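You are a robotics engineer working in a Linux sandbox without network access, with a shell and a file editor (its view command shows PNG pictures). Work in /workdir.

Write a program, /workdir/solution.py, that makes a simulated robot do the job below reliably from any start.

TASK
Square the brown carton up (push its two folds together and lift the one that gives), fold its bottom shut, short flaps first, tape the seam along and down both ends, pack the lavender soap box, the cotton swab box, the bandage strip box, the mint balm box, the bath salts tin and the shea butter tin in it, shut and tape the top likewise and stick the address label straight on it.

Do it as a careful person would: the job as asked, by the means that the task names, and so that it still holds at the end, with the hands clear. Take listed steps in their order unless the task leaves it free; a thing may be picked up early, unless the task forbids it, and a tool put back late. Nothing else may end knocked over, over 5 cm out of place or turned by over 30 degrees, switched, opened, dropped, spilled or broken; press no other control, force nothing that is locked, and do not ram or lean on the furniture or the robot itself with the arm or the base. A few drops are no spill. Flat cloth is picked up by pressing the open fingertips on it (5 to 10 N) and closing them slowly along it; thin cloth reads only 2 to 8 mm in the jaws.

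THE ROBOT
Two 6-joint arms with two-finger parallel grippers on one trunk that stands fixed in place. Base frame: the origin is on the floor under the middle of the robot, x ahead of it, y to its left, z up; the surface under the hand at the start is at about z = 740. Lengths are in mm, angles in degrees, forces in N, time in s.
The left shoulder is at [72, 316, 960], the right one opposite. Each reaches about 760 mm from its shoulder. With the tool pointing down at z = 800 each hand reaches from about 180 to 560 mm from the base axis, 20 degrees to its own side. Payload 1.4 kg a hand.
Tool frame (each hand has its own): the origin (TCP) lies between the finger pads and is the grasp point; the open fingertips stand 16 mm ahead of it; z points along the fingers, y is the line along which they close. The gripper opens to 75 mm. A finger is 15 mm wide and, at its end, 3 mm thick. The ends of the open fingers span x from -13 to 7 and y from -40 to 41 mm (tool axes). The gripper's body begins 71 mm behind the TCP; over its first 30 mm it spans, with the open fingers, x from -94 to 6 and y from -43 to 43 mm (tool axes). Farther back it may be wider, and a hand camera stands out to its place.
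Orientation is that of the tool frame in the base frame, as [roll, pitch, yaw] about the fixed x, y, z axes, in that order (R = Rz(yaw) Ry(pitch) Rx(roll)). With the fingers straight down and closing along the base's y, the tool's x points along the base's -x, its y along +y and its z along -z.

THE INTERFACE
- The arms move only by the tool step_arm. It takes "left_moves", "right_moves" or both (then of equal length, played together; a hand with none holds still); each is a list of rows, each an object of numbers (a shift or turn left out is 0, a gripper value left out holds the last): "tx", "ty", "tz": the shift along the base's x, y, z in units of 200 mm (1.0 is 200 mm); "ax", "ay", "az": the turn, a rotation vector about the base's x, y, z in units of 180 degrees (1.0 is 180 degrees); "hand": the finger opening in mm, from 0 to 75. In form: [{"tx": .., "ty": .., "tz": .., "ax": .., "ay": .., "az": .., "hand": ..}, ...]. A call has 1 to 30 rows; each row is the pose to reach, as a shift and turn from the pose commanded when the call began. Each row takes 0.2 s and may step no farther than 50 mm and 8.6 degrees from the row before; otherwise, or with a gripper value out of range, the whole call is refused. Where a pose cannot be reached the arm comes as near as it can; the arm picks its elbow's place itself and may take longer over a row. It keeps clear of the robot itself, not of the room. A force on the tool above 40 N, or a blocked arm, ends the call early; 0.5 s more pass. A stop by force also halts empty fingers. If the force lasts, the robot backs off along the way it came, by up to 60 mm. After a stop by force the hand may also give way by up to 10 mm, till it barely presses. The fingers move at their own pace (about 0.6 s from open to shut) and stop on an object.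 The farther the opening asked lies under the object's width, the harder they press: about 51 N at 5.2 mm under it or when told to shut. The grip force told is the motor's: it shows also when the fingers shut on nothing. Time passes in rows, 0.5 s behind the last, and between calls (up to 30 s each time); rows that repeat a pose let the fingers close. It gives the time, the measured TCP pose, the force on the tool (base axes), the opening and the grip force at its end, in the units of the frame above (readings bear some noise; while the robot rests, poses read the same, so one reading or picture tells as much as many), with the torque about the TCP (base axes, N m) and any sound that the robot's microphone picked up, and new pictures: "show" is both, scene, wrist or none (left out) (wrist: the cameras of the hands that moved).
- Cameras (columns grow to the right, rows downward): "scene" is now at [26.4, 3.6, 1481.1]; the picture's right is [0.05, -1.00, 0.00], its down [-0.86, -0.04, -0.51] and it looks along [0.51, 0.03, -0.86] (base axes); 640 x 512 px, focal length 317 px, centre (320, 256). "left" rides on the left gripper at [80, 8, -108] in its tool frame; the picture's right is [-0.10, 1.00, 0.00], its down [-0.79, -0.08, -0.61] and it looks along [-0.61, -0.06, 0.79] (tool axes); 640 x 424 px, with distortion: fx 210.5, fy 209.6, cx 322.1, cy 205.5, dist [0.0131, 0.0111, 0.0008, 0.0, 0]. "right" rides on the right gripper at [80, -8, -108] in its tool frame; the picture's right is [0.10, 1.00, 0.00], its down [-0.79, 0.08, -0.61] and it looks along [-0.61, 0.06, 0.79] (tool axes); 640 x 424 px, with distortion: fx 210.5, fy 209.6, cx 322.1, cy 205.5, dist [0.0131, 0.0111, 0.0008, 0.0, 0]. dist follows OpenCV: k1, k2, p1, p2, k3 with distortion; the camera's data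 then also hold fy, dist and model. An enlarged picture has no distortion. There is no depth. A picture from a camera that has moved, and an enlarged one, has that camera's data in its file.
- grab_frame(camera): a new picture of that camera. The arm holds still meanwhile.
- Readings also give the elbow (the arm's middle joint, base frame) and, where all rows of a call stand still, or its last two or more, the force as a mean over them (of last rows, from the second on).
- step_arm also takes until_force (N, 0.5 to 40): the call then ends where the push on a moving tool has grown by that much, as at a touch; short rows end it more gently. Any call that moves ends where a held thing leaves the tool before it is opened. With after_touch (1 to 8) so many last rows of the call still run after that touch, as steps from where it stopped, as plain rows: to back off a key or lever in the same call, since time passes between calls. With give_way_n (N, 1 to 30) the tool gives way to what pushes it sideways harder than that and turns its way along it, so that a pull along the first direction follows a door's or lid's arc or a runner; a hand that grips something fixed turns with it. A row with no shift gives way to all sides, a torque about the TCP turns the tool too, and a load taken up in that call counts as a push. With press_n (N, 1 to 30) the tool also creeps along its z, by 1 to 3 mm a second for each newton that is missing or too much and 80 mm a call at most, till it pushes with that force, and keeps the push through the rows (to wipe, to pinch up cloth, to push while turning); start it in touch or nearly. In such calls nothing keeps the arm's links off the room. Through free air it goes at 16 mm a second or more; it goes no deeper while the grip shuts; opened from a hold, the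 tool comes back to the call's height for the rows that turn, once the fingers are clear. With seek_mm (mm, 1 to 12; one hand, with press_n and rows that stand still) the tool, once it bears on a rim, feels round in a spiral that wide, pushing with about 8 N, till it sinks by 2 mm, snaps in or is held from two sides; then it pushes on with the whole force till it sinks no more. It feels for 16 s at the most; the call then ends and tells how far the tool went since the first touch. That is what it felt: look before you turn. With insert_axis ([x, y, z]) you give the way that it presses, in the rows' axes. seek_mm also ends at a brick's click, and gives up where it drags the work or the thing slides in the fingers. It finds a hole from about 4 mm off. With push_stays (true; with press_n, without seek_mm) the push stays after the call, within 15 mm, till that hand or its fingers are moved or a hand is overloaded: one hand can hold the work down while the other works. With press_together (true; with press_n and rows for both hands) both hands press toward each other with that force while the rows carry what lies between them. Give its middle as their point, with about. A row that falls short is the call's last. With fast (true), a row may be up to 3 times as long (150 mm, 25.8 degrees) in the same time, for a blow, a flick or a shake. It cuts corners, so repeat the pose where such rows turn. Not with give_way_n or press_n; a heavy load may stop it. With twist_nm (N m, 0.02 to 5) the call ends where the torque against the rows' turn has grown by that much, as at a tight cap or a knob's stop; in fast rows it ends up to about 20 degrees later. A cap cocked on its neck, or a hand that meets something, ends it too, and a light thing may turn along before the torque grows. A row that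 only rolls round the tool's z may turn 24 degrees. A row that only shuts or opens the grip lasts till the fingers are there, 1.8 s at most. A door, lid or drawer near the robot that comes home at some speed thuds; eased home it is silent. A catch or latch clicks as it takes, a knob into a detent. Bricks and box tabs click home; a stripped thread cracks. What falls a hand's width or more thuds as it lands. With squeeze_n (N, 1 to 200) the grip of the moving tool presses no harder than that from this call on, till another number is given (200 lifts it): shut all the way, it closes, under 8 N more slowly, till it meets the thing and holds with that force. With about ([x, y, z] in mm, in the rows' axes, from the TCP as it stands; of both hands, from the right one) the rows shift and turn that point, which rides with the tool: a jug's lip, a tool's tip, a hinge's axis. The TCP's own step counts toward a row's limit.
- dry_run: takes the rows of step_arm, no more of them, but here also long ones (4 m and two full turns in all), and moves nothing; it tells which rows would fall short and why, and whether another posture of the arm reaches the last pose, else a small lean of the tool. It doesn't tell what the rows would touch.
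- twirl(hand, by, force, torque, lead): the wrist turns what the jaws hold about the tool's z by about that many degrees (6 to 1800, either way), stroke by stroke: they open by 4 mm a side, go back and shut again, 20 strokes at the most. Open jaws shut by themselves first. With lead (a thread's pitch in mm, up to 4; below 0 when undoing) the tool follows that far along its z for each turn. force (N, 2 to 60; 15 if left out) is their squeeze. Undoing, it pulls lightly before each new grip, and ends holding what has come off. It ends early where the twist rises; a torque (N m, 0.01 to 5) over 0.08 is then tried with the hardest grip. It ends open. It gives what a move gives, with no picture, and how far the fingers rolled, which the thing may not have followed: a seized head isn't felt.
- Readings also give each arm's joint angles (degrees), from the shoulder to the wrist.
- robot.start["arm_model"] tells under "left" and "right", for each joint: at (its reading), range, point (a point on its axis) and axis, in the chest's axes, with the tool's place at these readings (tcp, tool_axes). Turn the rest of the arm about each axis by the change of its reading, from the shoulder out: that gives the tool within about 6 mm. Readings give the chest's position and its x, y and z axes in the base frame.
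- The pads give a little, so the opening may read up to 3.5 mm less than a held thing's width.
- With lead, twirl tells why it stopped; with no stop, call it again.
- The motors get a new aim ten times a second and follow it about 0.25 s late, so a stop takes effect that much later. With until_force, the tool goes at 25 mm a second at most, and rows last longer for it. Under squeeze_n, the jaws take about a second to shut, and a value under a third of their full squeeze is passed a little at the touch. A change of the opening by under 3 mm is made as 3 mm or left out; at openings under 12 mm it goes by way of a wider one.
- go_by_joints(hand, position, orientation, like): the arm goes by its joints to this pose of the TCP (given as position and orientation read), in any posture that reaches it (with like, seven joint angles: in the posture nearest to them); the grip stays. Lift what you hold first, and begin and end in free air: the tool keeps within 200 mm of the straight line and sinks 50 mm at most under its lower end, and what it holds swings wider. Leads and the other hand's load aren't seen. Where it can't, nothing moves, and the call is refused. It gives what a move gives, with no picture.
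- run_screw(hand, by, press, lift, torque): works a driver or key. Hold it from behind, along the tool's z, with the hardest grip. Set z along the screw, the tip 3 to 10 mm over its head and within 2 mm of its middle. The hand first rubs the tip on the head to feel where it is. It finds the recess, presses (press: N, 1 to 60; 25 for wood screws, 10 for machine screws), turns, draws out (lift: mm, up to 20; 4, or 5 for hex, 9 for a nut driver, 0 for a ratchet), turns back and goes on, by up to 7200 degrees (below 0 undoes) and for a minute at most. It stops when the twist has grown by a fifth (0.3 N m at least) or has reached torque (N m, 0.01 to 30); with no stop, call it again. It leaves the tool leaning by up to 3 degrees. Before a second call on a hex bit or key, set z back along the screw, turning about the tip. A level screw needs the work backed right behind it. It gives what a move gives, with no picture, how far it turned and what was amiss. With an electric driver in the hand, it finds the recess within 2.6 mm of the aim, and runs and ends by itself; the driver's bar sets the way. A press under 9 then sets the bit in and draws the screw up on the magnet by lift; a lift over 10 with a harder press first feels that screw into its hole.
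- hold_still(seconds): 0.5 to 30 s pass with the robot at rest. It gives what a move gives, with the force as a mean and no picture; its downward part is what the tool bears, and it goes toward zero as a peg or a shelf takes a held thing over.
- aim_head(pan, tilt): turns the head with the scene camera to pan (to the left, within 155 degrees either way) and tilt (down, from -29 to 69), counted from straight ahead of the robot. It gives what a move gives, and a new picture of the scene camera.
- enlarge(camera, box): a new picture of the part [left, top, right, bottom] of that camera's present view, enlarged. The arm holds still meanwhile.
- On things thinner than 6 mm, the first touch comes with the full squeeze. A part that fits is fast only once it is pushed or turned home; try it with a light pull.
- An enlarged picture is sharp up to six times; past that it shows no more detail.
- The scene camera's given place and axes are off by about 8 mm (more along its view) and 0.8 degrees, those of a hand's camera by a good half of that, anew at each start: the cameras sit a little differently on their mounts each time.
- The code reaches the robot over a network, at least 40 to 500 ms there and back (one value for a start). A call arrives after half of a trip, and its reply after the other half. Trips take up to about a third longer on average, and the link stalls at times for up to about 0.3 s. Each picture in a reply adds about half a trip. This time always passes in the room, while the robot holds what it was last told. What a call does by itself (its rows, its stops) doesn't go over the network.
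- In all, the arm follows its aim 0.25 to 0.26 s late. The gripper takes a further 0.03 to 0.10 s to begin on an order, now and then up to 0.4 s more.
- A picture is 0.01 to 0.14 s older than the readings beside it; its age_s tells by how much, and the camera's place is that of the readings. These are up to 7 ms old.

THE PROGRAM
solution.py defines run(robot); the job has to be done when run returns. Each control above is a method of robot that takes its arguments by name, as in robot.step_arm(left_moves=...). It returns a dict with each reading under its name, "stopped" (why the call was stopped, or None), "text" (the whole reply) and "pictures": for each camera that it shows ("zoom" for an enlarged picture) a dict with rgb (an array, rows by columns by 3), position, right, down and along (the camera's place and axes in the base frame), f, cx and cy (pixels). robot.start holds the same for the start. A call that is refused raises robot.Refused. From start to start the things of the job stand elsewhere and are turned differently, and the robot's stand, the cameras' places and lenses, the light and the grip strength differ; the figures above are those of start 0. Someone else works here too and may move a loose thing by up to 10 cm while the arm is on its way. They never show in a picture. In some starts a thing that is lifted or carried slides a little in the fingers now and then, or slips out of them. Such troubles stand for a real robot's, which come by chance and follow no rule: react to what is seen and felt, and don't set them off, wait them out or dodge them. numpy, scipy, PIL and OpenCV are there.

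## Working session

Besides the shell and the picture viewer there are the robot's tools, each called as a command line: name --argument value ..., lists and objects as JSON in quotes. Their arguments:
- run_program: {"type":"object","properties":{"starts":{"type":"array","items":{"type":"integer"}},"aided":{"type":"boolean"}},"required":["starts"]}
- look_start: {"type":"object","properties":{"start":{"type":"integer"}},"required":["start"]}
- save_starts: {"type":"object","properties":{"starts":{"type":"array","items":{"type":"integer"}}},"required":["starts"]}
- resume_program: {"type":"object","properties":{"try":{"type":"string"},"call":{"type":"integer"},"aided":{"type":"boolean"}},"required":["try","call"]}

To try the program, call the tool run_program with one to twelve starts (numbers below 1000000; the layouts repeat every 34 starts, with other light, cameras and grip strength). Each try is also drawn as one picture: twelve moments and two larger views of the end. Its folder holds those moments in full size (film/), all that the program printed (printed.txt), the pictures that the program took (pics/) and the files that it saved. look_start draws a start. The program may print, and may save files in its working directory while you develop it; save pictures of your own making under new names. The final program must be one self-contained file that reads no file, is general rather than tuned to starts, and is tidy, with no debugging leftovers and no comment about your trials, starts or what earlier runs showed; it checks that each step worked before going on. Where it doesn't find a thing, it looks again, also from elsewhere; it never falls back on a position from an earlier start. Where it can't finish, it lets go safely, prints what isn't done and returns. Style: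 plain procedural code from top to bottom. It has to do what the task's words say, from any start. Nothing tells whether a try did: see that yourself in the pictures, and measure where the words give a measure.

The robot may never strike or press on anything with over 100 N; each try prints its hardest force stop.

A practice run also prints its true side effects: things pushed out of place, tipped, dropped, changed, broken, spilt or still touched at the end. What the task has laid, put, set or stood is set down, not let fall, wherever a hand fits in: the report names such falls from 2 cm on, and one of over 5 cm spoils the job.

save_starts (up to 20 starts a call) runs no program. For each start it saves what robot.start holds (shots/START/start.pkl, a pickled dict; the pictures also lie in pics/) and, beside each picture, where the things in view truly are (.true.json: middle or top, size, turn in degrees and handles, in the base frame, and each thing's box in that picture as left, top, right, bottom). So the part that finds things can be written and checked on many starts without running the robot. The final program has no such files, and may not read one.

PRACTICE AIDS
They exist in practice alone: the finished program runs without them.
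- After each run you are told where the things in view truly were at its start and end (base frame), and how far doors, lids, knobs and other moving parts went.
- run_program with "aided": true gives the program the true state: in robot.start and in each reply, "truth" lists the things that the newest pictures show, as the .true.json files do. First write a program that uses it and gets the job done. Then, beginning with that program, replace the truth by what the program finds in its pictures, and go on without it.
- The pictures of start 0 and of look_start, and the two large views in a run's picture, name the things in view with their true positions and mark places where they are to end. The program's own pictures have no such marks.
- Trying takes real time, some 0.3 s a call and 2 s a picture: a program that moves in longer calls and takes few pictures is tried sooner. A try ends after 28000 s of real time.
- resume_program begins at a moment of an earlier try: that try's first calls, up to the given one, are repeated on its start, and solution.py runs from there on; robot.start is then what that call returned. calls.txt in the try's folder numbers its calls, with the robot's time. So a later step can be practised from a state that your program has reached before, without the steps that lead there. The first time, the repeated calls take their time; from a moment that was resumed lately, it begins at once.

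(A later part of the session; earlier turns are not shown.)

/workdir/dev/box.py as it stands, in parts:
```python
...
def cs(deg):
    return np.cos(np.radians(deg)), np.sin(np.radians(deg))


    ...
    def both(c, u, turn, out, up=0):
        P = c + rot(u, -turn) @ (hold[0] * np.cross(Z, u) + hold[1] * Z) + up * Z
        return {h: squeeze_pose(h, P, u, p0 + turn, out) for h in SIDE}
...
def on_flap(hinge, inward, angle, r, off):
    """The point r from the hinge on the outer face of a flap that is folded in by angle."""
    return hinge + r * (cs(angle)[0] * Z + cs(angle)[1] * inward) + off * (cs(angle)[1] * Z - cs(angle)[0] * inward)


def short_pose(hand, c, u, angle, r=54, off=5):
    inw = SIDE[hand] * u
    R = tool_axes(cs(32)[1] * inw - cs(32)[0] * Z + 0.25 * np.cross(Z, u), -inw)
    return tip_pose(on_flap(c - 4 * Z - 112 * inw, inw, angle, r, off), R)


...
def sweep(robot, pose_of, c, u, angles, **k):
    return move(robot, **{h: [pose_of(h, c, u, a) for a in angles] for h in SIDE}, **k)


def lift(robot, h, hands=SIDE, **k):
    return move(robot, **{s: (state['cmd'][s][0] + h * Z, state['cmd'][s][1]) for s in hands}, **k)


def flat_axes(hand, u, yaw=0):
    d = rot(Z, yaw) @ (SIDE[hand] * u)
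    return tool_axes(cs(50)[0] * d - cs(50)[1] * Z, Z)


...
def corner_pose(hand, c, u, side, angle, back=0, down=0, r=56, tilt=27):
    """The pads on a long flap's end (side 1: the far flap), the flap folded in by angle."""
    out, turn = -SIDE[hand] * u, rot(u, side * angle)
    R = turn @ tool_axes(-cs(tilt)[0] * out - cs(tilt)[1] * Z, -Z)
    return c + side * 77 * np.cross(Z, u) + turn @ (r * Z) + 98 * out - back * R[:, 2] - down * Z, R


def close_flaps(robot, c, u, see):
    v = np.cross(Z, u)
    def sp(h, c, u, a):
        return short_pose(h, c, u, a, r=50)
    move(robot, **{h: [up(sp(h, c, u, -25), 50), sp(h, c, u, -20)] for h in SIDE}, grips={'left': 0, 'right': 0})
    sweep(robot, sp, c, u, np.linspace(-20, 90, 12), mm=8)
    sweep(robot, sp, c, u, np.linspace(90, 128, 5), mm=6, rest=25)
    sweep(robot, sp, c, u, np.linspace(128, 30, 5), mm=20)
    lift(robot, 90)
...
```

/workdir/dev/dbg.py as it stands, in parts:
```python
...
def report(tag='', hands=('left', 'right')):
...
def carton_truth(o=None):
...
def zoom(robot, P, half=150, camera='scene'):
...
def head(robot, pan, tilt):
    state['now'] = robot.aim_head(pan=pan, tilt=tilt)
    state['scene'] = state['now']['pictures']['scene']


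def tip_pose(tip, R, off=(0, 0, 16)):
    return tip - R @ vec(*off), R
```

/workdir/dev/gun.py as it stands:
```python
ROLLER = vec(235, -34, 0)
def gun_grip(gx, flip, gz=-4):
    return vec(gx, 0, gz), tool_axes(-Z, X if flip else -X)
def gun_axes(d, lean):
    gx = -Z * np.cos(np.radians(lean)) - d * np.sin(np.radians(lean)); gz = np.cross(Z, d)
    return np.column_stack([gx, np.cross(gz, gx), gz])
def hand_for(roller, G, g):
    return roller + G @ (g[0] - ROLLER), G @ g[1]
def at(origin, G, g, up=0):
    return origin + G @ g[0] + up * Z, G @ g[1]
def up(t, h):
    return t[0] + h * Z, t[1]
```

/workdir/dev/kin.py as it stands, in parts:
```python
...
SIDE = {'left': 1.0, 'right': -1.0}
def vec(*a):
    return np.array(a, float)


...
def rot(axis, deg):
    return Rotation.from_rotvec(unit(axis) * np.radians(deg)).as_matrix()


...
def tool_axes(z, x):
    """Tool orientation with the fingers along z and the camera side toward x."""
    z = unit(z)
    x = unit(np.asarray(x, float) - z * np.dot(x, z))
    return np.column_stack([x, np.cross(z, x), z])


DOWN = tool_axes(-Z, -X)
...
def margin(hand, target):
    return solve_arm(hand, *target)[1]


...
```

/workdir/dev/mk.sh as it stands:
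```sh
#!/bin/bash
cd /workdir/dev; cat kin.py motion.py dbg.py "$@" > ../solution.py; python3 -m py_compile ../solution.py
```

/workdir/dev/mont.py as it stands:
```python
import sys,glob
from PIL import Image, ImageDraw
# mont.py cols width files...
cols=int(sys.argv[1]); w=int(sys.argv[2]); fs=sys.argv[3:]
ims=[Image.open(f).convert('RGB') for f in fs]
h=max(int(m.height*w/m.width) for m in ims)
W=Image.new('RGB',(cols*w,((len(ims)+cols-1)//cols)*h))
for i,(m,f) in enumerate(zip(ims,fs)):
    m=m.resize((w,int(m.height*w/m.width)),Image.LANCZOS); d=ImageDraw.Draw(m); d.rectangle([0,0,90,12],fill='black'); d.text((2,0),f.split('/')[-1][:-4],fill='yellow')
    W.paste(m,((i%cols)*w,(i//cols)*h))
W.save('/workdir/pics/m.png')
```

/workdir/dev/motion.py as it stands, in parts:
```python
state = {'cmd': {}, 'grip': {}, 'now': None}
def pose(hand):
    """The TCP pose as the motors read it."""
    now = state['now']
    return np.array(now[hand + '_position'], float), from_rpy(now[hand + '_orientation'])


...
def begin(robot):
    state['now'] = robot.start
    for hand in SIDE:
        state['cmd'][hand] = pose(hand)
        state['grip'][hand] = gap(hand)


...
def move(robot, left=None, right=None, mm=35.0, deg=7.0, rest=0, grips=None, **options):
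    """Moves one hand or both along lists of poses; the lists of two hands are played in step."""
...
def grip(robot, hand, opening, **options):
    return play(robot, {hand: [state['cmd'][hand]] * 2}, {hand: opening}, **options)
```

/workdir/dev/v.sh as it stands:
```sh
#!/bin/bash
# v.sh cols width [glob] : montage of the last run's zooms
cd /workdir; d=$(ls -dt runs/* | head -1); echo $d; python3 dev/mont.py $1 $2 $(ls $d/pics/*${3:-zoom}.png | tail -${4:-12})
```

View /workdir/pics/m.png

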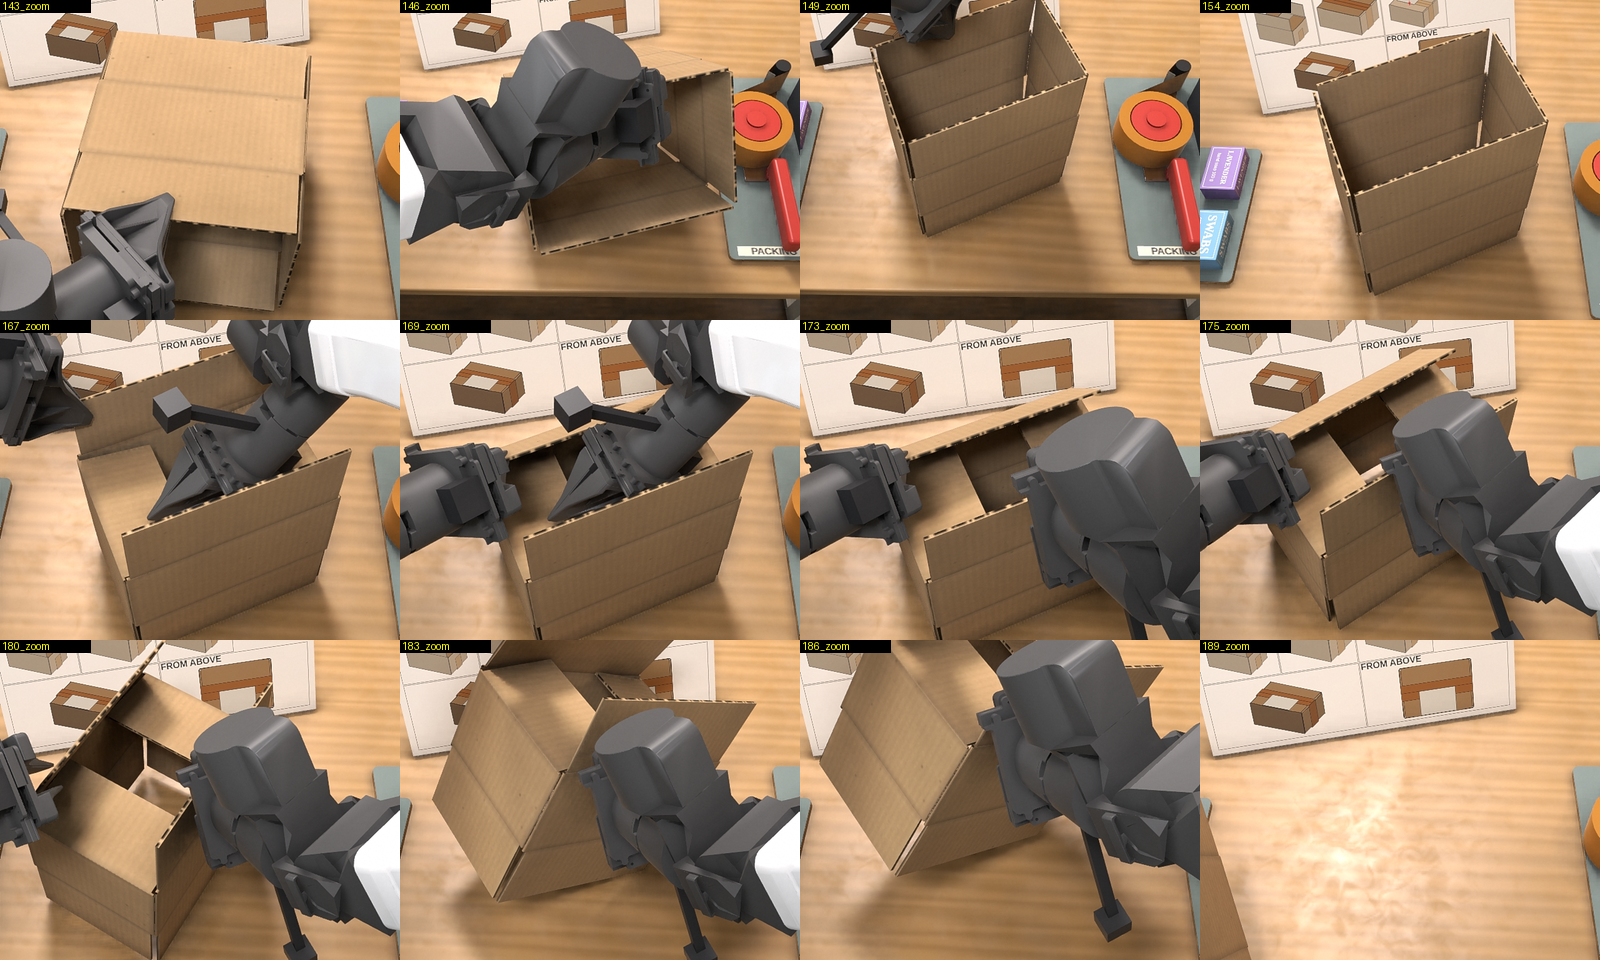

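```bash
cd /workdir
awk '$2>215 && $2<240' runs/035_start0/calls.txt
cat > dev/e9.py <<'E'
def long_pose(hand, c, u, angle, r=56, off=5, lead=0):
    along, inw = SIDE[hand] * u, -SIDE[hand] * np.cross(Z, u)
    R = tool_axes(cs(38)[1] * along - cs(38)[0] * Z + (0.1 if hand == 'left' else 0.3) * inw, -along)
    return tip_pose(on_flap(c - 77 * inw, inw, angle, r, off) + lead * inw, R)


def run(robot):
    begin(robot)
    head(robot, 0, 58)
    u = rot(Z, -65) @ X; v = np.cross(Z, u)
    c = vec(370, -26, 912) + 77 * v
    def see(tag):
        report(tag); zoom(robot, c, 200); carton_truth()
    def B(a, **k):
        return corner_pose('left', c, u, 1, a, **k)
    move(robot, left=B(32), mm=10)
    grip(robot, 'left', 30)
    move(robot, left=B(28, back=50), mm=12); see('left off')
    move(robot, left=[up(B(28, back=50), 70), up(long_pose('left', c, u, -20), 70), long_pose('left', c, u, -5)],
         right=[up(long_pose('right', c, u, -20), 70), up(long_pose('right', c, u, -20), 70), long_pose('right', c, u, -15)], grips={'left': 0})
    see('ready')
    lead = {h: 0 for h in SIDE}
    for a in (10, 25, 40, 55, 70, 85, 100):
        move(robot, **{h: long_pose(h, c, u, a, lead=lead[h]) for h in SIDE}, mm=6, rest=1)
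        for h in SIDE:
            lead[h] = np.clip(lead[h] + (long_pose(h, c, u, a)[0] - pose(h)[0]) @ (-SIDE[h] * v), 0, 30)
        see(f'{a} {lead}')
    state['now'] = robot.hold_still(seconds=6)
    sweep(robot, long_pose, c, u, np.linspace(100, 40, 5), mm=10)
    lift(robot, 70); see('free')
    move(robot, left=(vec(300, 330, 1050), DOWN), right=(vec(300, -300, 1050), DOWN)); see('end')
E
dev/mk.sh box.py gun.py e9.py
```

```text
137 217.1 s step_arm
138 219.7 s step_arm
139 222.3 s step_arm
140 224.7 s step_arm
141 224.9 s enlarge
142 228.6 s step_arm
143 228.8 s enlarge
144 232.0 s step_arm
145 236.9 s step_arm
146 237.1 s enlarge
```

resume_program --try "035_start0" --call 144 --aided true

```text
start 0: the program ran to its end; ended at 281 s after 28 calls; force stops 2, the hardest at 42 N; side effects: none; picture: runs/036_start0/film.png
truly, at the start (base frame, mm): brown carton middle [428.0, 104.0, 742.0], turned -101.0 degrees; lavender soap box middle [505.0, 297.0, 763.0], turned 178.0 degrees; brown carton inside top [387.0, 111.0, 818.0], turned -101.0 degrees; cotton swab box middle [395.0, 300.0, 764.0], turned 178.0 degrees; bandage strip box middle [507.0, 382.0, 762.0], turned 178.0 degrees; mint balm box middle [397.0, 385.0, 766.0], turned 178.0 degrees; bath salts tin middle [510.0, 462.0, 773.0], turned 178.0 degrees; shea butter tin middle [400.0, 465.0, 766.0], turned 178.0 degrees; address label middle [480.0, -398.0, 824.0], turned -90.0 degrees; brown carton back bottom flap middle [316.0, -28.0, 751.0], turned to 0.0 degrees (shut 90.0, open 0.0); brown carton right bottom flap middle [313.0, -63.0, 744.0], turned to -0.0 degrees (shut 90.0, open 0.0); brown carton front bottom flap middle [343.0, 120.0, 742.0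], turned to 0.0 degrees (shut 90.0, open 0.0); brown carton back wall middle [401.0, -44.0, 751.0], turned to 178.0 degrees (shut 90.0, open 0.0); brown carton left bottom flap middle [354.0, 153.0, 748.0], turned to 0.0 degrees (shut 90.0, open 0.0); brown carton left wall middle [435.0, 138.0, 748.0], turned to 2.0 degrees (shut 90.0, open 0.0); brown carton back top flap middle [485.0, -60.0, 751.0], turned to 0.0 degrees (shut 90.0, open 0.0)
truly, at the end (base frame, mm): brown carton middle [436.0, -4.0, 864.0], turned -53.0 degrees; lavender soap box middle [505.0, 297.0, 763.0], turned 178.0 degrees; brown carton inside top [497.0, 42.0, 906.0], turned -53.0 degrees; cotton swab box middle [395.0, 300.0, 764.0], turned 178.0 degrees; bandage strip box middle [507.0, 382.0, 762.0], turned 178.0 degrees; mint balm box middle [397.0, 385.0, 766.0], turned 178.0 degrees; bath salts tin middle [510.0, 462.0, 773.0], turned 178.0 degrees; shea butter tin middle [400.0, 465.0, 766.0], turned 178.0 degrees; address label middle [480.0, -398.0, 824.0], turned -90.0 degrees; brown carton left wall middle [432.0, 129.0, 864.0], turned to 87.4 degrees (shut 90.0, open 0.0); brown carton left bottom flap middle [453.0, 98.0, 913.0], turned to 82.2 degrees (shut 90.0, open 0.0); red tape gun middle [453.0, -272.0, 778.0], turned 0.0 degrees; brown carton front bottom flap middle [435.0, -4.0, 950.0], turned to -1.4 degrees (shut 90.0, open 0.0); packing work board middle [455.0, -335.0, 744.0], turned -90.0 degrees; toiletries work board middle [453.0, 388.0, 744.0], turned 178.0 degrees; label feeder middle [506.0, -398.0, 786.0], turned -90.0 degrees
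truly, parts that move: brown carton back bottom flap turns from 90 (shut) to 0 (open) degrees: 0 at the start, -8.9 to 47 on the way, 36.4 at the end; brown carton right bottom flap turns from 90 (shut) to 0 (open) degrees: -0 at the start, -0 to 114.6 on the way, 88.4 at the end; brown carton front bottom flap turns from 90 (shut) to 0 (open) degrees: 0 at the start, -2.1 to 6 on the way, -1.4 at the end; brown carton back wall turns from 90 (shut) to 0 (open) degrees: 178 at the start, 45 to 178 on the way, 92.6 at the end; brown carton left bottom flap turns from 90 (shut) to 0 (open) degrees: 0 at the start, 0 to 110.5 on the way, 82.2 at the end; brown carton left wall turns from 90 (shut) to 0 (open) degrees: 2 at the start, 2 to 135 on the way, 87.4 at the end; brown carton back top flap turns from 90 (shut) to 0 (open) degrees: 0 at the start, -0.7 to 3.8 on the way, 1.2 at the end; brown carton left top flap turns from 90 (shut) to 0 (open) degrees: 0 at the start, 0 to 4.3 on the way, 1 at the end
9.  46. 977.] e[ 9.  5. -1.] a[ 1. -3. -0.] F[7. 0. 2.] g0 | r p[379. -34. 974.] e[-8. -6. -3.] a[-1.  3. -0.] F[-6. -1. -1.] g0
   T: c[381.0, -22.0, 864.0] y-64.0 t90 sz[220.0, 96.0, 4.0] fbf=1 bbf=24 lbf=78 bw=92 rbf=88 lw=88 rw=88 
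[253.1] 40 {'left': np.float64(30.0), 'right': np.float64(28.09049657412181)} | l p[497.  43. 975.] e[29. 12.  4.] a[ 3. -8.  1.] F[9. 6. 5.] g0 | r p[382. -30. 962.] e[-26. -11.  -8.] a[-2.  7. -1.] F[-11.  -6.   2.] g0
   T: c[382.0, -21.0, 864.0] y-64.0 t90 sz[220.0, 96.0, 4.0] fbf=2 bbf=24 lbf=78 bw=92 rbf=88 lw=88 rw=88 
[255.6] 55 {'left': np.float64(30.0), 'right': np.float64(30.0)} | l p[499.  43. 972.] e[58. 25. 12.] a[  6. -16.   3.] F[16. 14.  8.] g0 | r p[389. -25. 957.] e[-45. -19.  -3.] a[-3. 12. -2.] F[-19. -12.  18.] g0
   T: c[389.0, -19.0, 864.0] y-65.0 t90 sz[220.0, 96.0, 4.0] fbf=5 bbf=25 lbf=79 bw=92 rbf=87 lw=88 rw=88 
[257.4] 70 {'left': np.float64(30.0), 'right': np.float64(30.0)} | l p[502.  44. 970.] e[69. 29. 22.] a[  7. -19.   4.] F[15. 16. 11.] g0 | r p[394. -22. 947.] e[-49. -20.  -1.] a[-3. 13. -2.] F[-18. -12.  21.] g0
   T: c[394.0, -16.0, 863.0] y-65.0 t90 sz[220.0, 96.0, 4.0] fbf=6 bbf=27 lbf=80 bw=92 rbf=87 lw=88 rw=88 
[259.3] 85 {'left': np.float64(30.0), 'right': np.float64(30.0)} | l p[526.  49. 976.] e[0. 0. 0.] a[0. 0. 0.] F[-0.  3.  3.] g0 | r p[396. -19. 941.] e[0. 0. 0.] a[0. 0. 0.] F[-5. -3. -1.] g0 STOP stopped in row 4 (right hand): the force on the tool passed its limit at 42 N (the readings are from after the stop); the commanded pose is now the measured one
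   T: c[411.0, -19.0, 864.0] y-62.0 t90 sz[220.0, 96.0, 4.0] fbf=3 bbf=26 lbf=80 bw=92 rbf=88 lw=88 ftf=-2 
[264.6] 100 {'left': np.float64(30.0), 'right': np.float64(30.0)} | l p[517.  42. 948.] e[88. 29. 28.] a[  6. -23.   6.] F[15. 21. 22.] g0 | r p[419. -10. 918.] e[-29. -10.  -1.] a[-1.  8. -1.] F[-15. -10.  20.] g0
   T: c[427.0, -11.0, 862.0] y-62.0 t90 sz[220.0, 96.0, 4.0] fbf=3 bbf=41 lbf=83 rbf=88 bw=93 lw=87 ftf=-15 
[275.4] free | l p[ 461.   31. 1031.] e[-17.  -4. -10.] a[-1.  5. -1.] F[-8.  3. -4.] g0 | r p[ 409.  -20. 1041.] e[10.  3.  1.] a[ 1. -3.  0.] F[1. 0. 1.] g0
   T: c[436.0, -4.0, 864.0] y-53.0 t90 sz[220.0, 96.0, 4.0] fbf=-1 bbf=36 lbf=82 rbf=88 lw=87 bw=93 ftf=-4 
[280.1] end | l p[ 286.  325. 1038.] e[-14.  -5. -12.] a[-5.  1.  1.] F[3. 0. 2.] g0 | r p[ 310. -296. 1051.] e[10.  4.  1.] a[-2.  0.  2.] F[1. 0. 0.] g0
   T: c[436.0, -4.0, 864.0] y-53.0 t90 sz[220.0, 96.0, 4.0] lw=87 lbf=82 fbf=-1
```

```bash
cd /workdir; head -c 1500 $(ls -dt runs/* | head -1)/printed.txt; dev/v.sh 4 400 zoom 12
```

```text
[237.9] left off | l p[416. 154. 980.] e[ 0.  1. -2.] a[ 1. -1. -0.] F[-1.  0. -3.] g30 | r p[ 399.   43. 1045.] e[0. 0. 0.] a[ 0. -0. -0.] F[-4. -2. -2.] g0
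   T: c[370.0, -27.0, 864.0] y-64.0 t90 sz[220.0, 96.0, 4.0] lbf=78 fbf=-1 lw=88 bbf=24 rbf=88 bw=92 ltf=1 
[246.7] ready | l p[518.  53. 980.] e[ 2.  1. -0.] a[ 0. -1. -1.] F[-6.  1. -2.] g0 | r p[352. -47. 976.] e[-1. -2. -0.] a[ 0.  1. -0.] F[-0.  0.  1.] g0
   T: c[370.0, -27.0, 864.0] y-64.0 t90 sz[220.0, 96.0, 4.0] fbf=-1 bbf=24 bw=92 lbf=78 rbf=88 lw=88 rw=88 
[249.0] 10 {'left': np.float64(0.0), 'right': np.float64(0.2476455595529031)} | l p[502.  48. 979.] e[-1.  1. -2.] a[ 0. -0. -1.] F[ 5. -2.  2.] g0 | r p[375. -36. 978.] e[ 1. -2. -2.] a[-0.  1. -0.] F[-3. -2. -2.] g0
   T: c[378.0, -23.0, 864.0] y-64.0 t90 sz[220.0, 96.0, 4.0] fbf=-0 bbf=24 lbf=78 bw=92 rbf=88 lw=88 rw=88 
[250.9] 25 {'left': np.float64(10.486565776384886), 'right': np.float64(10.009339123383029)} | l p[499.  46. 977.] e[ 9.  5. -1.] a[ 1. -3. -0.] F[7. 0. 2.] g0 | r p[379. -34. 974.] e[-8. -6. -3.] a[-1.  3. -0.] F[-6. -1. -1.] g0
   T: c[381.0, -22.0, 864.0] y-64.0 t90 sz[220.0, 96.0, 4.0] fbf=1 bbf=24 lbf=78 bw=92 rbf=88 lw=88 rw=88 
[253.1] 40 {'left': np.float64(30.0), 'right': np.float64(28.09049657412181)} | l p[497.  43. 975.] e[29. 12.  4.] a[ 3. -8.  1.] F[9. 6. 5.] g0 | r p[382. -30. 962.] e[-26. -11.  -8.] a[-2.  7. -1.] F[-11.  -6.   2.] g0
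   T: c[382.0, -21.0, 864.0] y-64.0 t90 sz[220.0, 96.0, 4.0] fbf=2 bbf=24 lbf=78 bw=92 rruns/036_start0
```

View /workdir/pics/m.png

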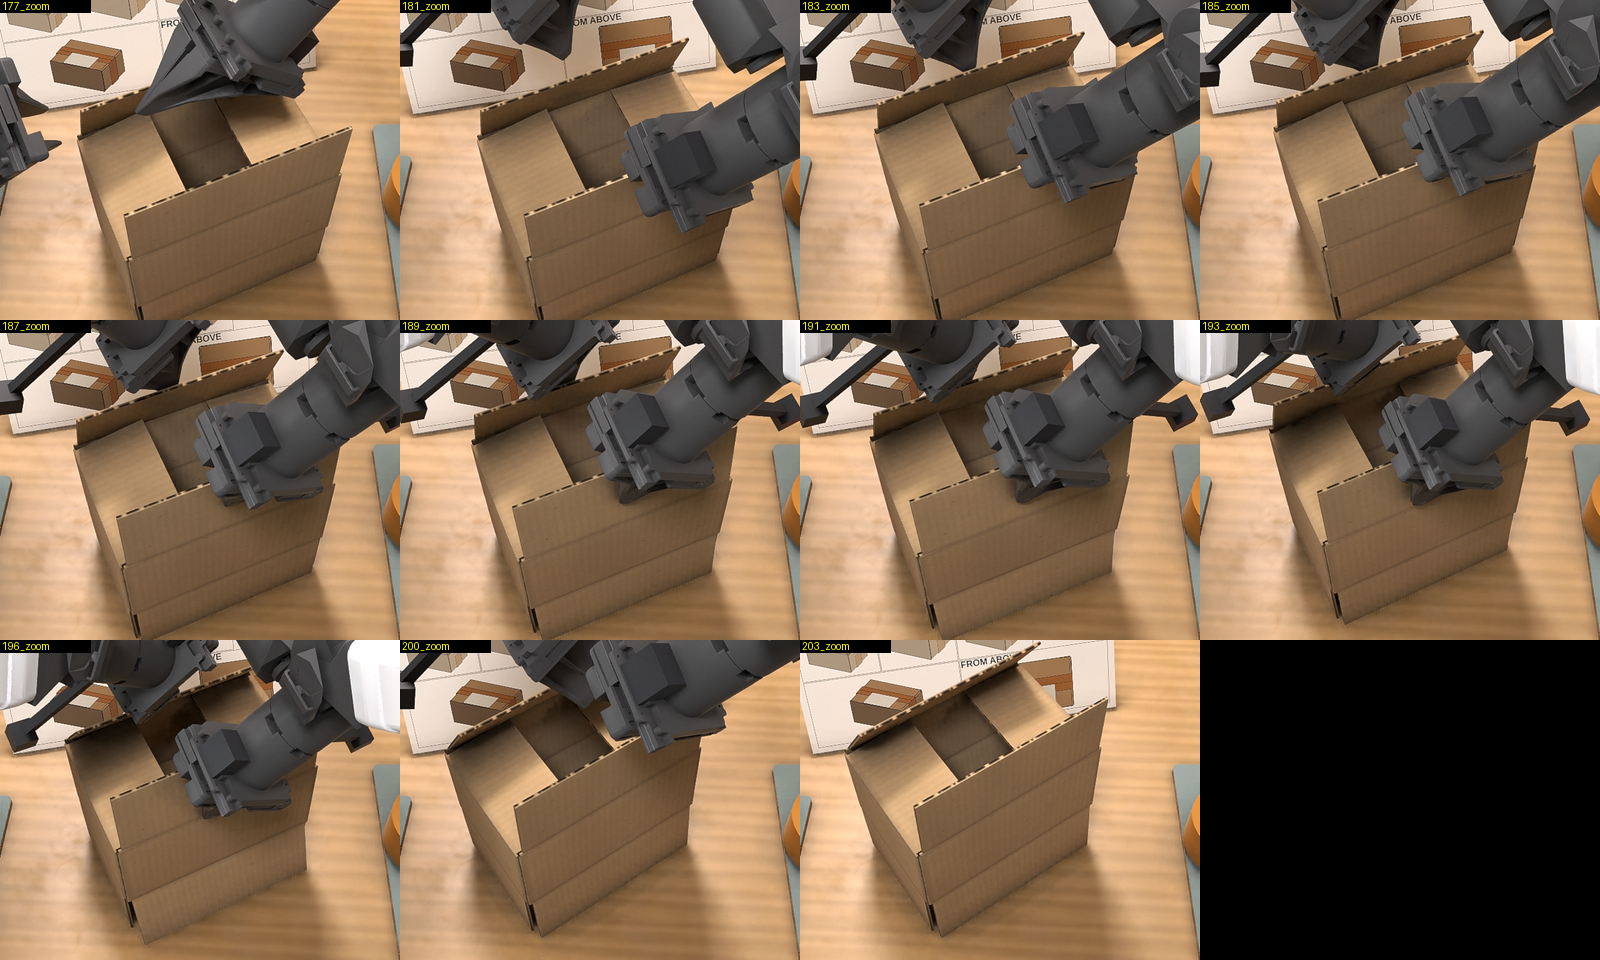

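```bash
cd /workdir
cat > dev/t3.py <<'E'
exec(open('/workdir/dev/kin.py').read())
def tip_pose(tip, R, off=(0, 0, 16)):
    return tip - R @ vec(*off), R
exec(open('/workdir/dev/box.py').read())
for cx,cy in ((410,0),(440,0),(440,-40),(470,0),(470,-40),(440,40)):
  for yw in (-72,-65,-58):
    u=rot(Z,yw)@X; v=np.cross(Z,u)
    s=f'{cx} {cy} {yw}: '
    for side,top in ((-1,75),(1,55)):
        s+=str([int(min(margin('left',corner_pose('left',vec(cx,cy,z),u,side,a,back=b,tilt=t)) for z in (912,836) for a,b in ((0,50),(0,0),(30,0),(top,0),(top if side<0 else 35,40)))) for t in (15,20,25,30,35)])
    s+=str([int(min(margin('right',tip_pose(vec(cx,cy,z)+dv*v+du*u+h*Z,flat_axes('right',u,y),(-51,0,-20))) for z in (912,836) for dv,du,h in ((22,0,0),(22,0,85),(-35,30,0),(-35,30,85)))) for y in (-6,0,6)])
    print(s)
E
python3 dev/t3.py
```

```text
410 0 -72: [3, 3, 4, -4, -15][0, 4, 9, 14, 16][5, 13, 5]
410 0 -65: [0, 7, 5, 5, 6][-7, -1, 5, 12, 14][13, 3, -8]
410 0 -58: [-12, -1, 10, 8, 6][-12, -4, 3, 11, 14][2, -10, -20]
440 0 -72: [3, 3, 4, -11, -22][5, 9, 14, 19, 22][7, 2, -11]
440 0 -65: [5, 7, 5, 5, 6][-1, 4, 10, 16, 20][1, -11, -17]
440 0 -58: [-4, 5, 11, 8, 6][-5, 1, 7, 14, 20][-12, -19, -28]
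440 -40 -72: [9, 6, 4, 5, -6][6, 10, 15, 20, 25][13, 5, -6]
440 -40 -65: [3, 13, 9, 7, 6][1, 6, 12, 18, 25][4, -8, -20]
440 -40 -58: [-6, 3, 12, 13, 10][-1, 4, 11, 18, 26][-10, -20, -24]
470 0 -72: [3, 3, 1, -19, -33][10, 15, 19, 23, 27][-4, -14, -24]
470 0 -65: [10, 7, 5, 5, 1][4, 9, 14, 20, 25][-16, -25, -35]
470 0 -58: [1, 11, 10, 7, 6][0, 6, 12, 18, 24][-27, -36, -45]
470 -40 -72: [9, 5, 4, 5, -17][11, 15, 20, 24, 29][1, -10, -17]
470 -40 -65: [10, 12, 8, 6, 6][6, 11, 16, 22, 28][-11, -18, -27]
470 -40 -58: [0, 9, 16, 12, 9][3, 9, 15, 21, 28][-19, -28, -37]
440 40 -72: [2, -5, -17, -25, -31][6, 10, 14, 19, 19][2, -6, -16]
440 40 -65: [4, 3, 4, 0, -12][-1, 3, 8, 14, 16][-8, -17, -27]
440 40 -58: [-2, 7, 5, 5, 6][-8, -1, 4, 11, 14][-19, -28, -38]
```

```bash
cd /workdir; python3 - <<'E'
s=open('dev/box.py').read()
i=s.index('def close_flaps')
s=s[:i]+'''def crease_short(robot, c, u, see):
    def sp(h, c, u, a):
        return short_pose(h, c, u, a, r=50)
    move(robot, **{h: [up(sp(h, c, u, -25), 50), sp(h, c, u, -20)] for h in SIDE}, grips={'left': 0, 'right': 0})
    sweep(robot, sp, c, u, np.linspace(-20, 90, 12), mm=8)
    sweep(robot, sp, c, u, np.linspace(90, 128, 5), mm=6, rest=25)
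    sweep(robot, sp, c, u, np.linspace(128, 30, 5), mm=20)
    lift(robot, 90)


def fork_pose(c, u, along, across, h):
    R = tool_axes(cs(30)[1] * u - cs(30)[0] * Z, -u)
    return tip_pose(c + along * u + across * np.cross(Z, u) + h * Z, R)


def fold_long(robot, c, u, see):
    v = np.cross(Z, u)
    RA = flat_axes('right', u, -6)
    def A(h, across=22, along=0):
        return tip_pose(c + across * v + along * u + h * Z, RA, (-51, 0, -20))
    def N(a, **k):
        return corner_pose('left', c, u, -1, a, tilt=21, **k)
    def F(a, **k):
        return corner_pose('left', c, u, 1, a, tilt=30, **k)
    move(robot, right=A(100), left=[N(0, back=90, down=-40), N(0, back=50)], grips={'left': 40})
    move(robot, right=A(25), left=N(0), mm=12, rest=1)
    grip(robot, 'left', 0, squeeze_n=35)
    move(robot, right=A(-12), mm=6, rest=1); see('pressed')
    move(robot, left=[N(a, down=3) for a in np.linspace(0, 48, 7)], mm=6, deg=4, rest=1); see('near 48')
    move(robot, right=A(75), mm=12)
    move(robot, left=[N(a, down=4) for a in np.linspace(48, 76, 4)], right=A(75, -35, 30), mm=10, deg=4, rest=1); see('near 76')
    move(robot, right=A(8, -35, 30), mm=8, rest=1); see('taken')
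    grip(robot, 'left', 12)
    move(robot, left=N(76, back=45, down=4), mm=10)
    move(robot, right=A(-5, -35, 30), mm=6, rest=1); see('near flat')
    move(robot, left=[N(50, back=70, down=-20), F(0, back=70, down=-10), F(0, back=45)], grips={'left': 40})
    move(robot, left=F(0), mm=12, rest=1)
    grip(robot, 'left', 0); see('far gripped')
    move(robot, left=[F(a, down=3) for a in np.linspace(0, 60, 7)], mm=6, deg=4, rest=20); see('far 60')
    move(robot, left=F(38), mm=10)
    grip(robot, 'left', 30)
    move(robot, left=F(35, back=50), mm=12); see('far free')
    move(robot, left=[up(F(35, back=50), 50), fork_pose(c, u, -80, 20, 110), fork_pose(c, u, -80, 20, 55)], grips={'left': 75})
    move(robot, left=[fork_pose(c, u, -80, -8, 45), fork_pose(c, u, -80, -8, 25), fork_pose(c, u, -80, 0, -6)], mm=6, rest=2); see('fork')
    move(robot, right=A(80, -35, 50), mm=12); see('held')
'''
open('dev/box.py','w').write(s)
E
cat > dev/e9.py <<'E'
def run(robot):
    begin(robot)
    head(robot, 0, 58)
    u = rot(Z, -65) @ X; v = np.cross(Z, u)
    c = vec(371, -26, 912) + 77 * v
    def see(tag):
        report(tag); zoom(robot, c, 200); carton_truth()
    fold_long(robot, c, u, see)
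    move(robot, right=(vec(300, -300, 1050), DOWN)); see('end')
E
dev/mk.sh box.py gun.py e9.py
```

```text
(no output)
```

resume_program --try "035_start0" --call 136 --aided true

```text
start 0: the program ran to its end; ended at 280 s after 35 calls; force stops 1, the hardest at 40 N; side effects: care carton back bottom is still touched; care carton front bottom is still touched; picture: runs/037_start0/film.png
truly, at the start (base frame, mm): brown carton middle [428.0, 104.0, 742.0], turned -101.0 degrees; lavender soap box middle [505.0, 297.0, 763.0], turned 178.0 degrees; brown carton inside top [387.0, 111.0, 818.0], turned -101.0 degrees; cotton swab box middle [395.0, 300.0, 764.0], turned 178.0 degrees; bandage strip box middle [507.0, 382.0, 762.0], turned 178.0 degrees; mint balm box middle [397.0, 385.0, 766.0], turned 178.0 degrees; bath salts tin middle [510.0, 462.0, 773.0], turned 178.0 degrees; shea butter tin middle [400.0, 465.0, 766.0], turned 178.0 degrees; address label middle [480.0, -398.0, 824.0], turned -90.0 degrees; brown carton back bottom flap middle [316.0, -28.0, 751.0], turned to 0.0 degrees (shut 90.0, open 0.0); brown carton right bottom flap middle [313.0, -63.0, 744.0], turned to -0.0 degrees (shut 90.0, open 0.0); brown carton front bottom flap middle [343.0, 120.0, 742.0], turned to 0.0 degrees (shut 90.0, open 0.0); brown carton back wall middle [401.0, -44.0, 751.0], turned to 178.0 degrees (shut 90.0, open 0.0); brown carton left bottom flap middle [354.0, 153.0, 748.0], turned to 0.0 degrees (shut 90.0, open 0.0); brown carton left wall middle [435.0, 138.0, 748.0], turned to 2.0 degrees (shut 90.0, open 0.0); brown carton back top flap middle [485.0, -60.0, 751.0], turned to 0.0 degrees (shut 90.0, open 0.0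)
truly, at the end (base frame, mm): brown carton middle [368.0, -27.0, 864.0], turned -64.0 degrees; lavender soap box middle [505.0, 297.0, 763.0], turned 178.0 degrees; brown carton inside top [437.0, 7.0, 906.0], turned -64.0 degrees; cotton swab box middle [395.0, 300.0, 764.0], turned 178.0 degrees; bandage strip box middle [507.0, 382.0, 762.0], turned 178.0 degrees; mint balm box middle [397.0, 385.0, 766.0], turned 178.0 degrees; bath salts tin middle [510.0, 462.0, 773.0], turned 178.0 degrees; shea butter tin middle [400.0, 465.0, 766.0], turned 178.0 degrees; address label middle [480.0, -398.0, 824.0], turned -90.0 degrees; brown carton left bottom flap middle [405.0, 71.0, 908.0], turned to 89.7 degrees (shut 90.0, open 0.0); brown carton back bottom flap middle [480.0, 24.0, 936.0], turned to 51.8 degrees (shut 90.0, open 0.0); brown carton left wall middle [389.0, 106.0, 864.0], turned to 88.8 degrees (shut 90.0, open 0.0); brown carton front bottom flap middle [402.0, -10.0, 912.0], turned to 90.0 degrees (shut 90.0, open 0.0); brown carton back wall middle [507.0, 38.0, 864.0], turned to 91.2 degrees (shut 90.0, open 0.0); brown carton right bottom flap middle [470.0, -61.0, 908.0], turned to 89.7 degrees (shut 90.0, open 0.0); brown carton left top flap middle [389.0, 106.0, 782.0], turned to 1.0 degrees (shut 90.0, open 0.0)
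truly, parts that move: brown carton back bottom flap turns from 90 (shut) to 0 (open) degrees: 0 at the start, -8.9 to 59.8 on the way, 51.8 at the end; brown carton right bottom flap turns from 90 (shut) to 0 (open) degrees: -0 at the start, -0 to 114.6 on the way, 89.7 at the end; brown carton front bottom flap turns from 90 (shut) to 0 (open) degrees: 0 at the start, -2.1 to 90 on the way, 90 at the end; brown carton back wall turns from 90 (shut) to 0 (open) degrees: 178 at the start, 45 to 178 on the way, 91.2 at the end; brown carton left bottom flap turns from 90 (shut) to 0 (open) degrees: 0 at the start, 0 to 110.5 on the way, 89.7 at the end; brown carton left wall turns from 90 (shut) to 0 (open) degrees: 2 at the start, 2 to 135 on the way, 88.8 at the end; brown carton back top flap turns from 90 (shut) to 0 (open) degrees: 0 at the start, -0.7 to 3.8 on the way, 1.2 at the end; brown carton left top flap turns from 90 (shut) to 0 (open) degrees: 0 at the start, 0 to 4.3 on the way, 1 at the end
 -1.] F[0. 1. 4.] g0
   T: c[372.0, -27.0, 864.0] y-67.0 t90 sz[220.0, 96.0, 4.0] lbf=94 bbf=-2 lw=91 fbf=43 bw=89 rbf=97 ltf=1 
[236.3] near 76 | l p[380.  85. 926.] e[ 1. -1.  4.] a[-1. -1. -0.] F[1. 0. 8.] g3 | r p[ 406.   14. 1002.] e[ 1.  0. -3.] a[-0.  0. -1.] F[4. 2. 1.] g0
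   T: c[371.0, -27.0, 864.0] y-66.0 t90 sz[220.0, 96.0, 4.0] lbf=88 lw=91 fbf=74 bbf=-2 rbf=89 ltf=1 bw=89 
[239.3] taken | l p[380.  85. 924.] e[ 1. -1.  2.] a[-1.  1. -0.] F[ 3. -0.  6.] g3 | r p[406.  14. 944.] e[1. 1. 6.] a[ 0. -0. -1.] F[-2. -1.  9.] g0
   T: c[371.0, -27.0, 864.0] y-66.0 t90 sz[220.0, 96.0, 4.0] lbf=89 fbf=77 lw=90 rbf=89 bbf=-2 bw=90 ltf=1 
[244.7] near flat | l p[376. 130. 923.] e[ 0. -0. -3.] a[-0.  0.  0.] F[ 0. -1. -1.] g12 | r p[407.  16. 935.] e[ 2.  3. 10.] a[ 1. -1. -0.] F[ 2.  0. 12.] g0
   T: c[372.0, -25.0, 864.0] y-66.0 t90 sz[220.0, 96.0, 4.0] fbf=87 lw=90 lbf=90 rbf=90 bbf=-2 bw=90 ltf=1 
[252.0] far gripped | l p[470. 127. 968.] e[ 1. -1. -0.] a[ 0. -0. -1.] F[-0.  1. -0.] g3 | r p[407.  16. 935.] e[ 2.  3. 11.] a[ 2. -1. -0.] F[ 1. -0. 13.] g0
   T: c[371.0, -25.0, 864.0] y-66.0 t90 sz[220.0, 96.0, 4.0] fbf=87 lbf=90 bbf=2 rbf=90 lw=90 bw=90 rw=90 
[260.9] far 60 | l p[425. 105. 937.] e[ 0. -2. -0.] a[-1.  1. -0.] F[-0.  1.  3.] g3 | r p[406.  17. 936.] e[ 1.  3. 11.] a[ 2. -1. -1.] F[ 0. -0. 12.] g0
   T: c[369.0, -26.0, 864.0] y-64.0 t90 sz[220.0, 96.0, 4.0] fbf=87 lbf=90 bbf=60 lw=89 rbf=90 bw=91 rw=89 
[265.9] far free | l p[411. 146. 977.] e[ 2. -2. -1.] a[ 0. -0. -0.] F[ 2. -1.  0.] g30 | r p[406.  17. 936.] e[ 2.  3. 11.] a[ 2. -1. -1.] F[ 1. -1. 12.] g0
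   T: c[370.0, -26.0, 864.0] y-64.0 t90 sz[220.0, 96.0, 4.0] fbf=87 lbf=90 bbf=33 rbf=90 lw=89 bw=91 rw=89 
[273.0] fork | l p[426.  82. 933.] e[22. -4. 13.] a[-1. -6. -0.] F[-3.  4. 14.] g75 | r p[406.  17. 935.] e[ 1.  3. 10.] a[ 2. -0. -1.] F[-0. -1. 10.] g0
   T: c[368.0, -27.0, 864.0] y-64.0 t90 sz[220.0, 96.0, 4.0] lbf=90 fbf=90 bbf=52 lw=89 rbf=90 bw=91 rw=89 
[275.7] held | l p[426.  82. 933.] e[22. -4. 13.] a[-1. -6. -0.] F[-2.  4. 15.] g75 | r p[ 414.   -4. 1008.] e[ 1.  1. -1.] a[ 0.  0. -1.] F[-1.  1. -2.] g0
   T: c[368.0, -27.0, 864.0] y-64.0 t90 sz[220.0, 96.0, 4.0] lbf=90 bbf=52 lw=89 fbf=90 bw=91 rbf=90 ltf=1 
[279.4] end | l p[426.  82. 933.] e[22. -4. 13.] a[-1. -6. -0.] F[-3.  4. 13.] g75 | r p[ 302. -300. 1048.] e[ 2. -0. -2.] a[ 0. -0. -0.] F[2. 0. 2.] g0
   T: c[368.0, -27.0, 864.0] y-64.0 t90 sz[220.0, 96.0, 4.0] lbf=90 bbf=52 lw=89 fbf=90 bw=91 rbf=90 ltf=1
```

```bash
cd /workdir; head -c 1300 $(ls -dt runs/* | head -1)/printed.txt; dev/v.sh 4 400 zoom 12
```

```text
[226.1] pressed | l p[331.  62. 965.] e[ 1. -1. -3.] a[-0.  0. -1.] F[0. 0. 0.] g3 | r p[444.  66. 923.] e[1. 1. 6.] a[ 1. -0. -1.] F[-0. -0.  4.] g0
   T: c[372.0, -24.0, 864.0] y-65.0 t90 sz[220.0, 96.0, 4.0] lbf=94 lw=87 bbf=-2 fbf=-2 bw=93 rbf=96 ltf=1 
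[229.9] near 48 | l p[369.  78. 952.] e[ 2. -3.  5.] a[-1. -3. -2.] F[-2.  1.  6.] g3 | r p[446.  67. 923.] e[2. 2. 6.] a[ 1. -1. -1.] F[0. 1. 4.] g0
   T: c[372.0, -27.0, 864.0] y-67.0 t90 sz[220.0, 96.0, 4.0] lbf=94 bbf=-2 lw=91 fbf=43 bw=89 rbf=97 ltf=1 
[236.3] near 76 | l p[380.  85. 926.] e[ 1. -1.  4.] a[-1. -1. -0.] F[1. 0. 8.] g3 | r p[ 406.   14. 1002.] e[ 1.  0. -3.] a[-0.  0. -1.] F[4. 2. 1.] g0
   T: c[371.0, -27.0, 864.0] y-66.0 t90 sz[220.0, 96.0, 4.0] lbf=88 lw=91 fbf=74 bbf=-2 rbf=89 ltf=1 bw=89 
[239.3] taken | l p[380.  85. 924.] e[ 1. -1.  2.] a[-1.  1. -0.] F[ 3. -0.  6.] g3 | r p[406.  14. 944.] e[1. 1. 6.] a[ 0. -0. -1.] F[-2. -1.  9.] g0
   T: c[371.0, -27.0, 864.0] y-66.0 t90 sz[220.0, 96.0, 4.0] lbf=89 fbf=77 lw=90 rbf=89 bbf=-2 bw=90 ltf=1 
[244.7] near flat | l p[376. 130. 923.] e[ 0. -0. -3.] a[-0.  0.  0.] F[ 0. -1. -1.] g12 | r p[407.  16. 935.] e[ 2.  3. 10.] a[ 1. -1. -0.] F[ 2.  0. 12.] g0
   T: c[372.0, -25.0, 864.0] y-66.0 t90 sz[220.0, 96.0, 4.0] fbf=87 lw=90 lbf=90 rbf=90 bbf=-2 bw=90 ltf=runs/037_start0
```

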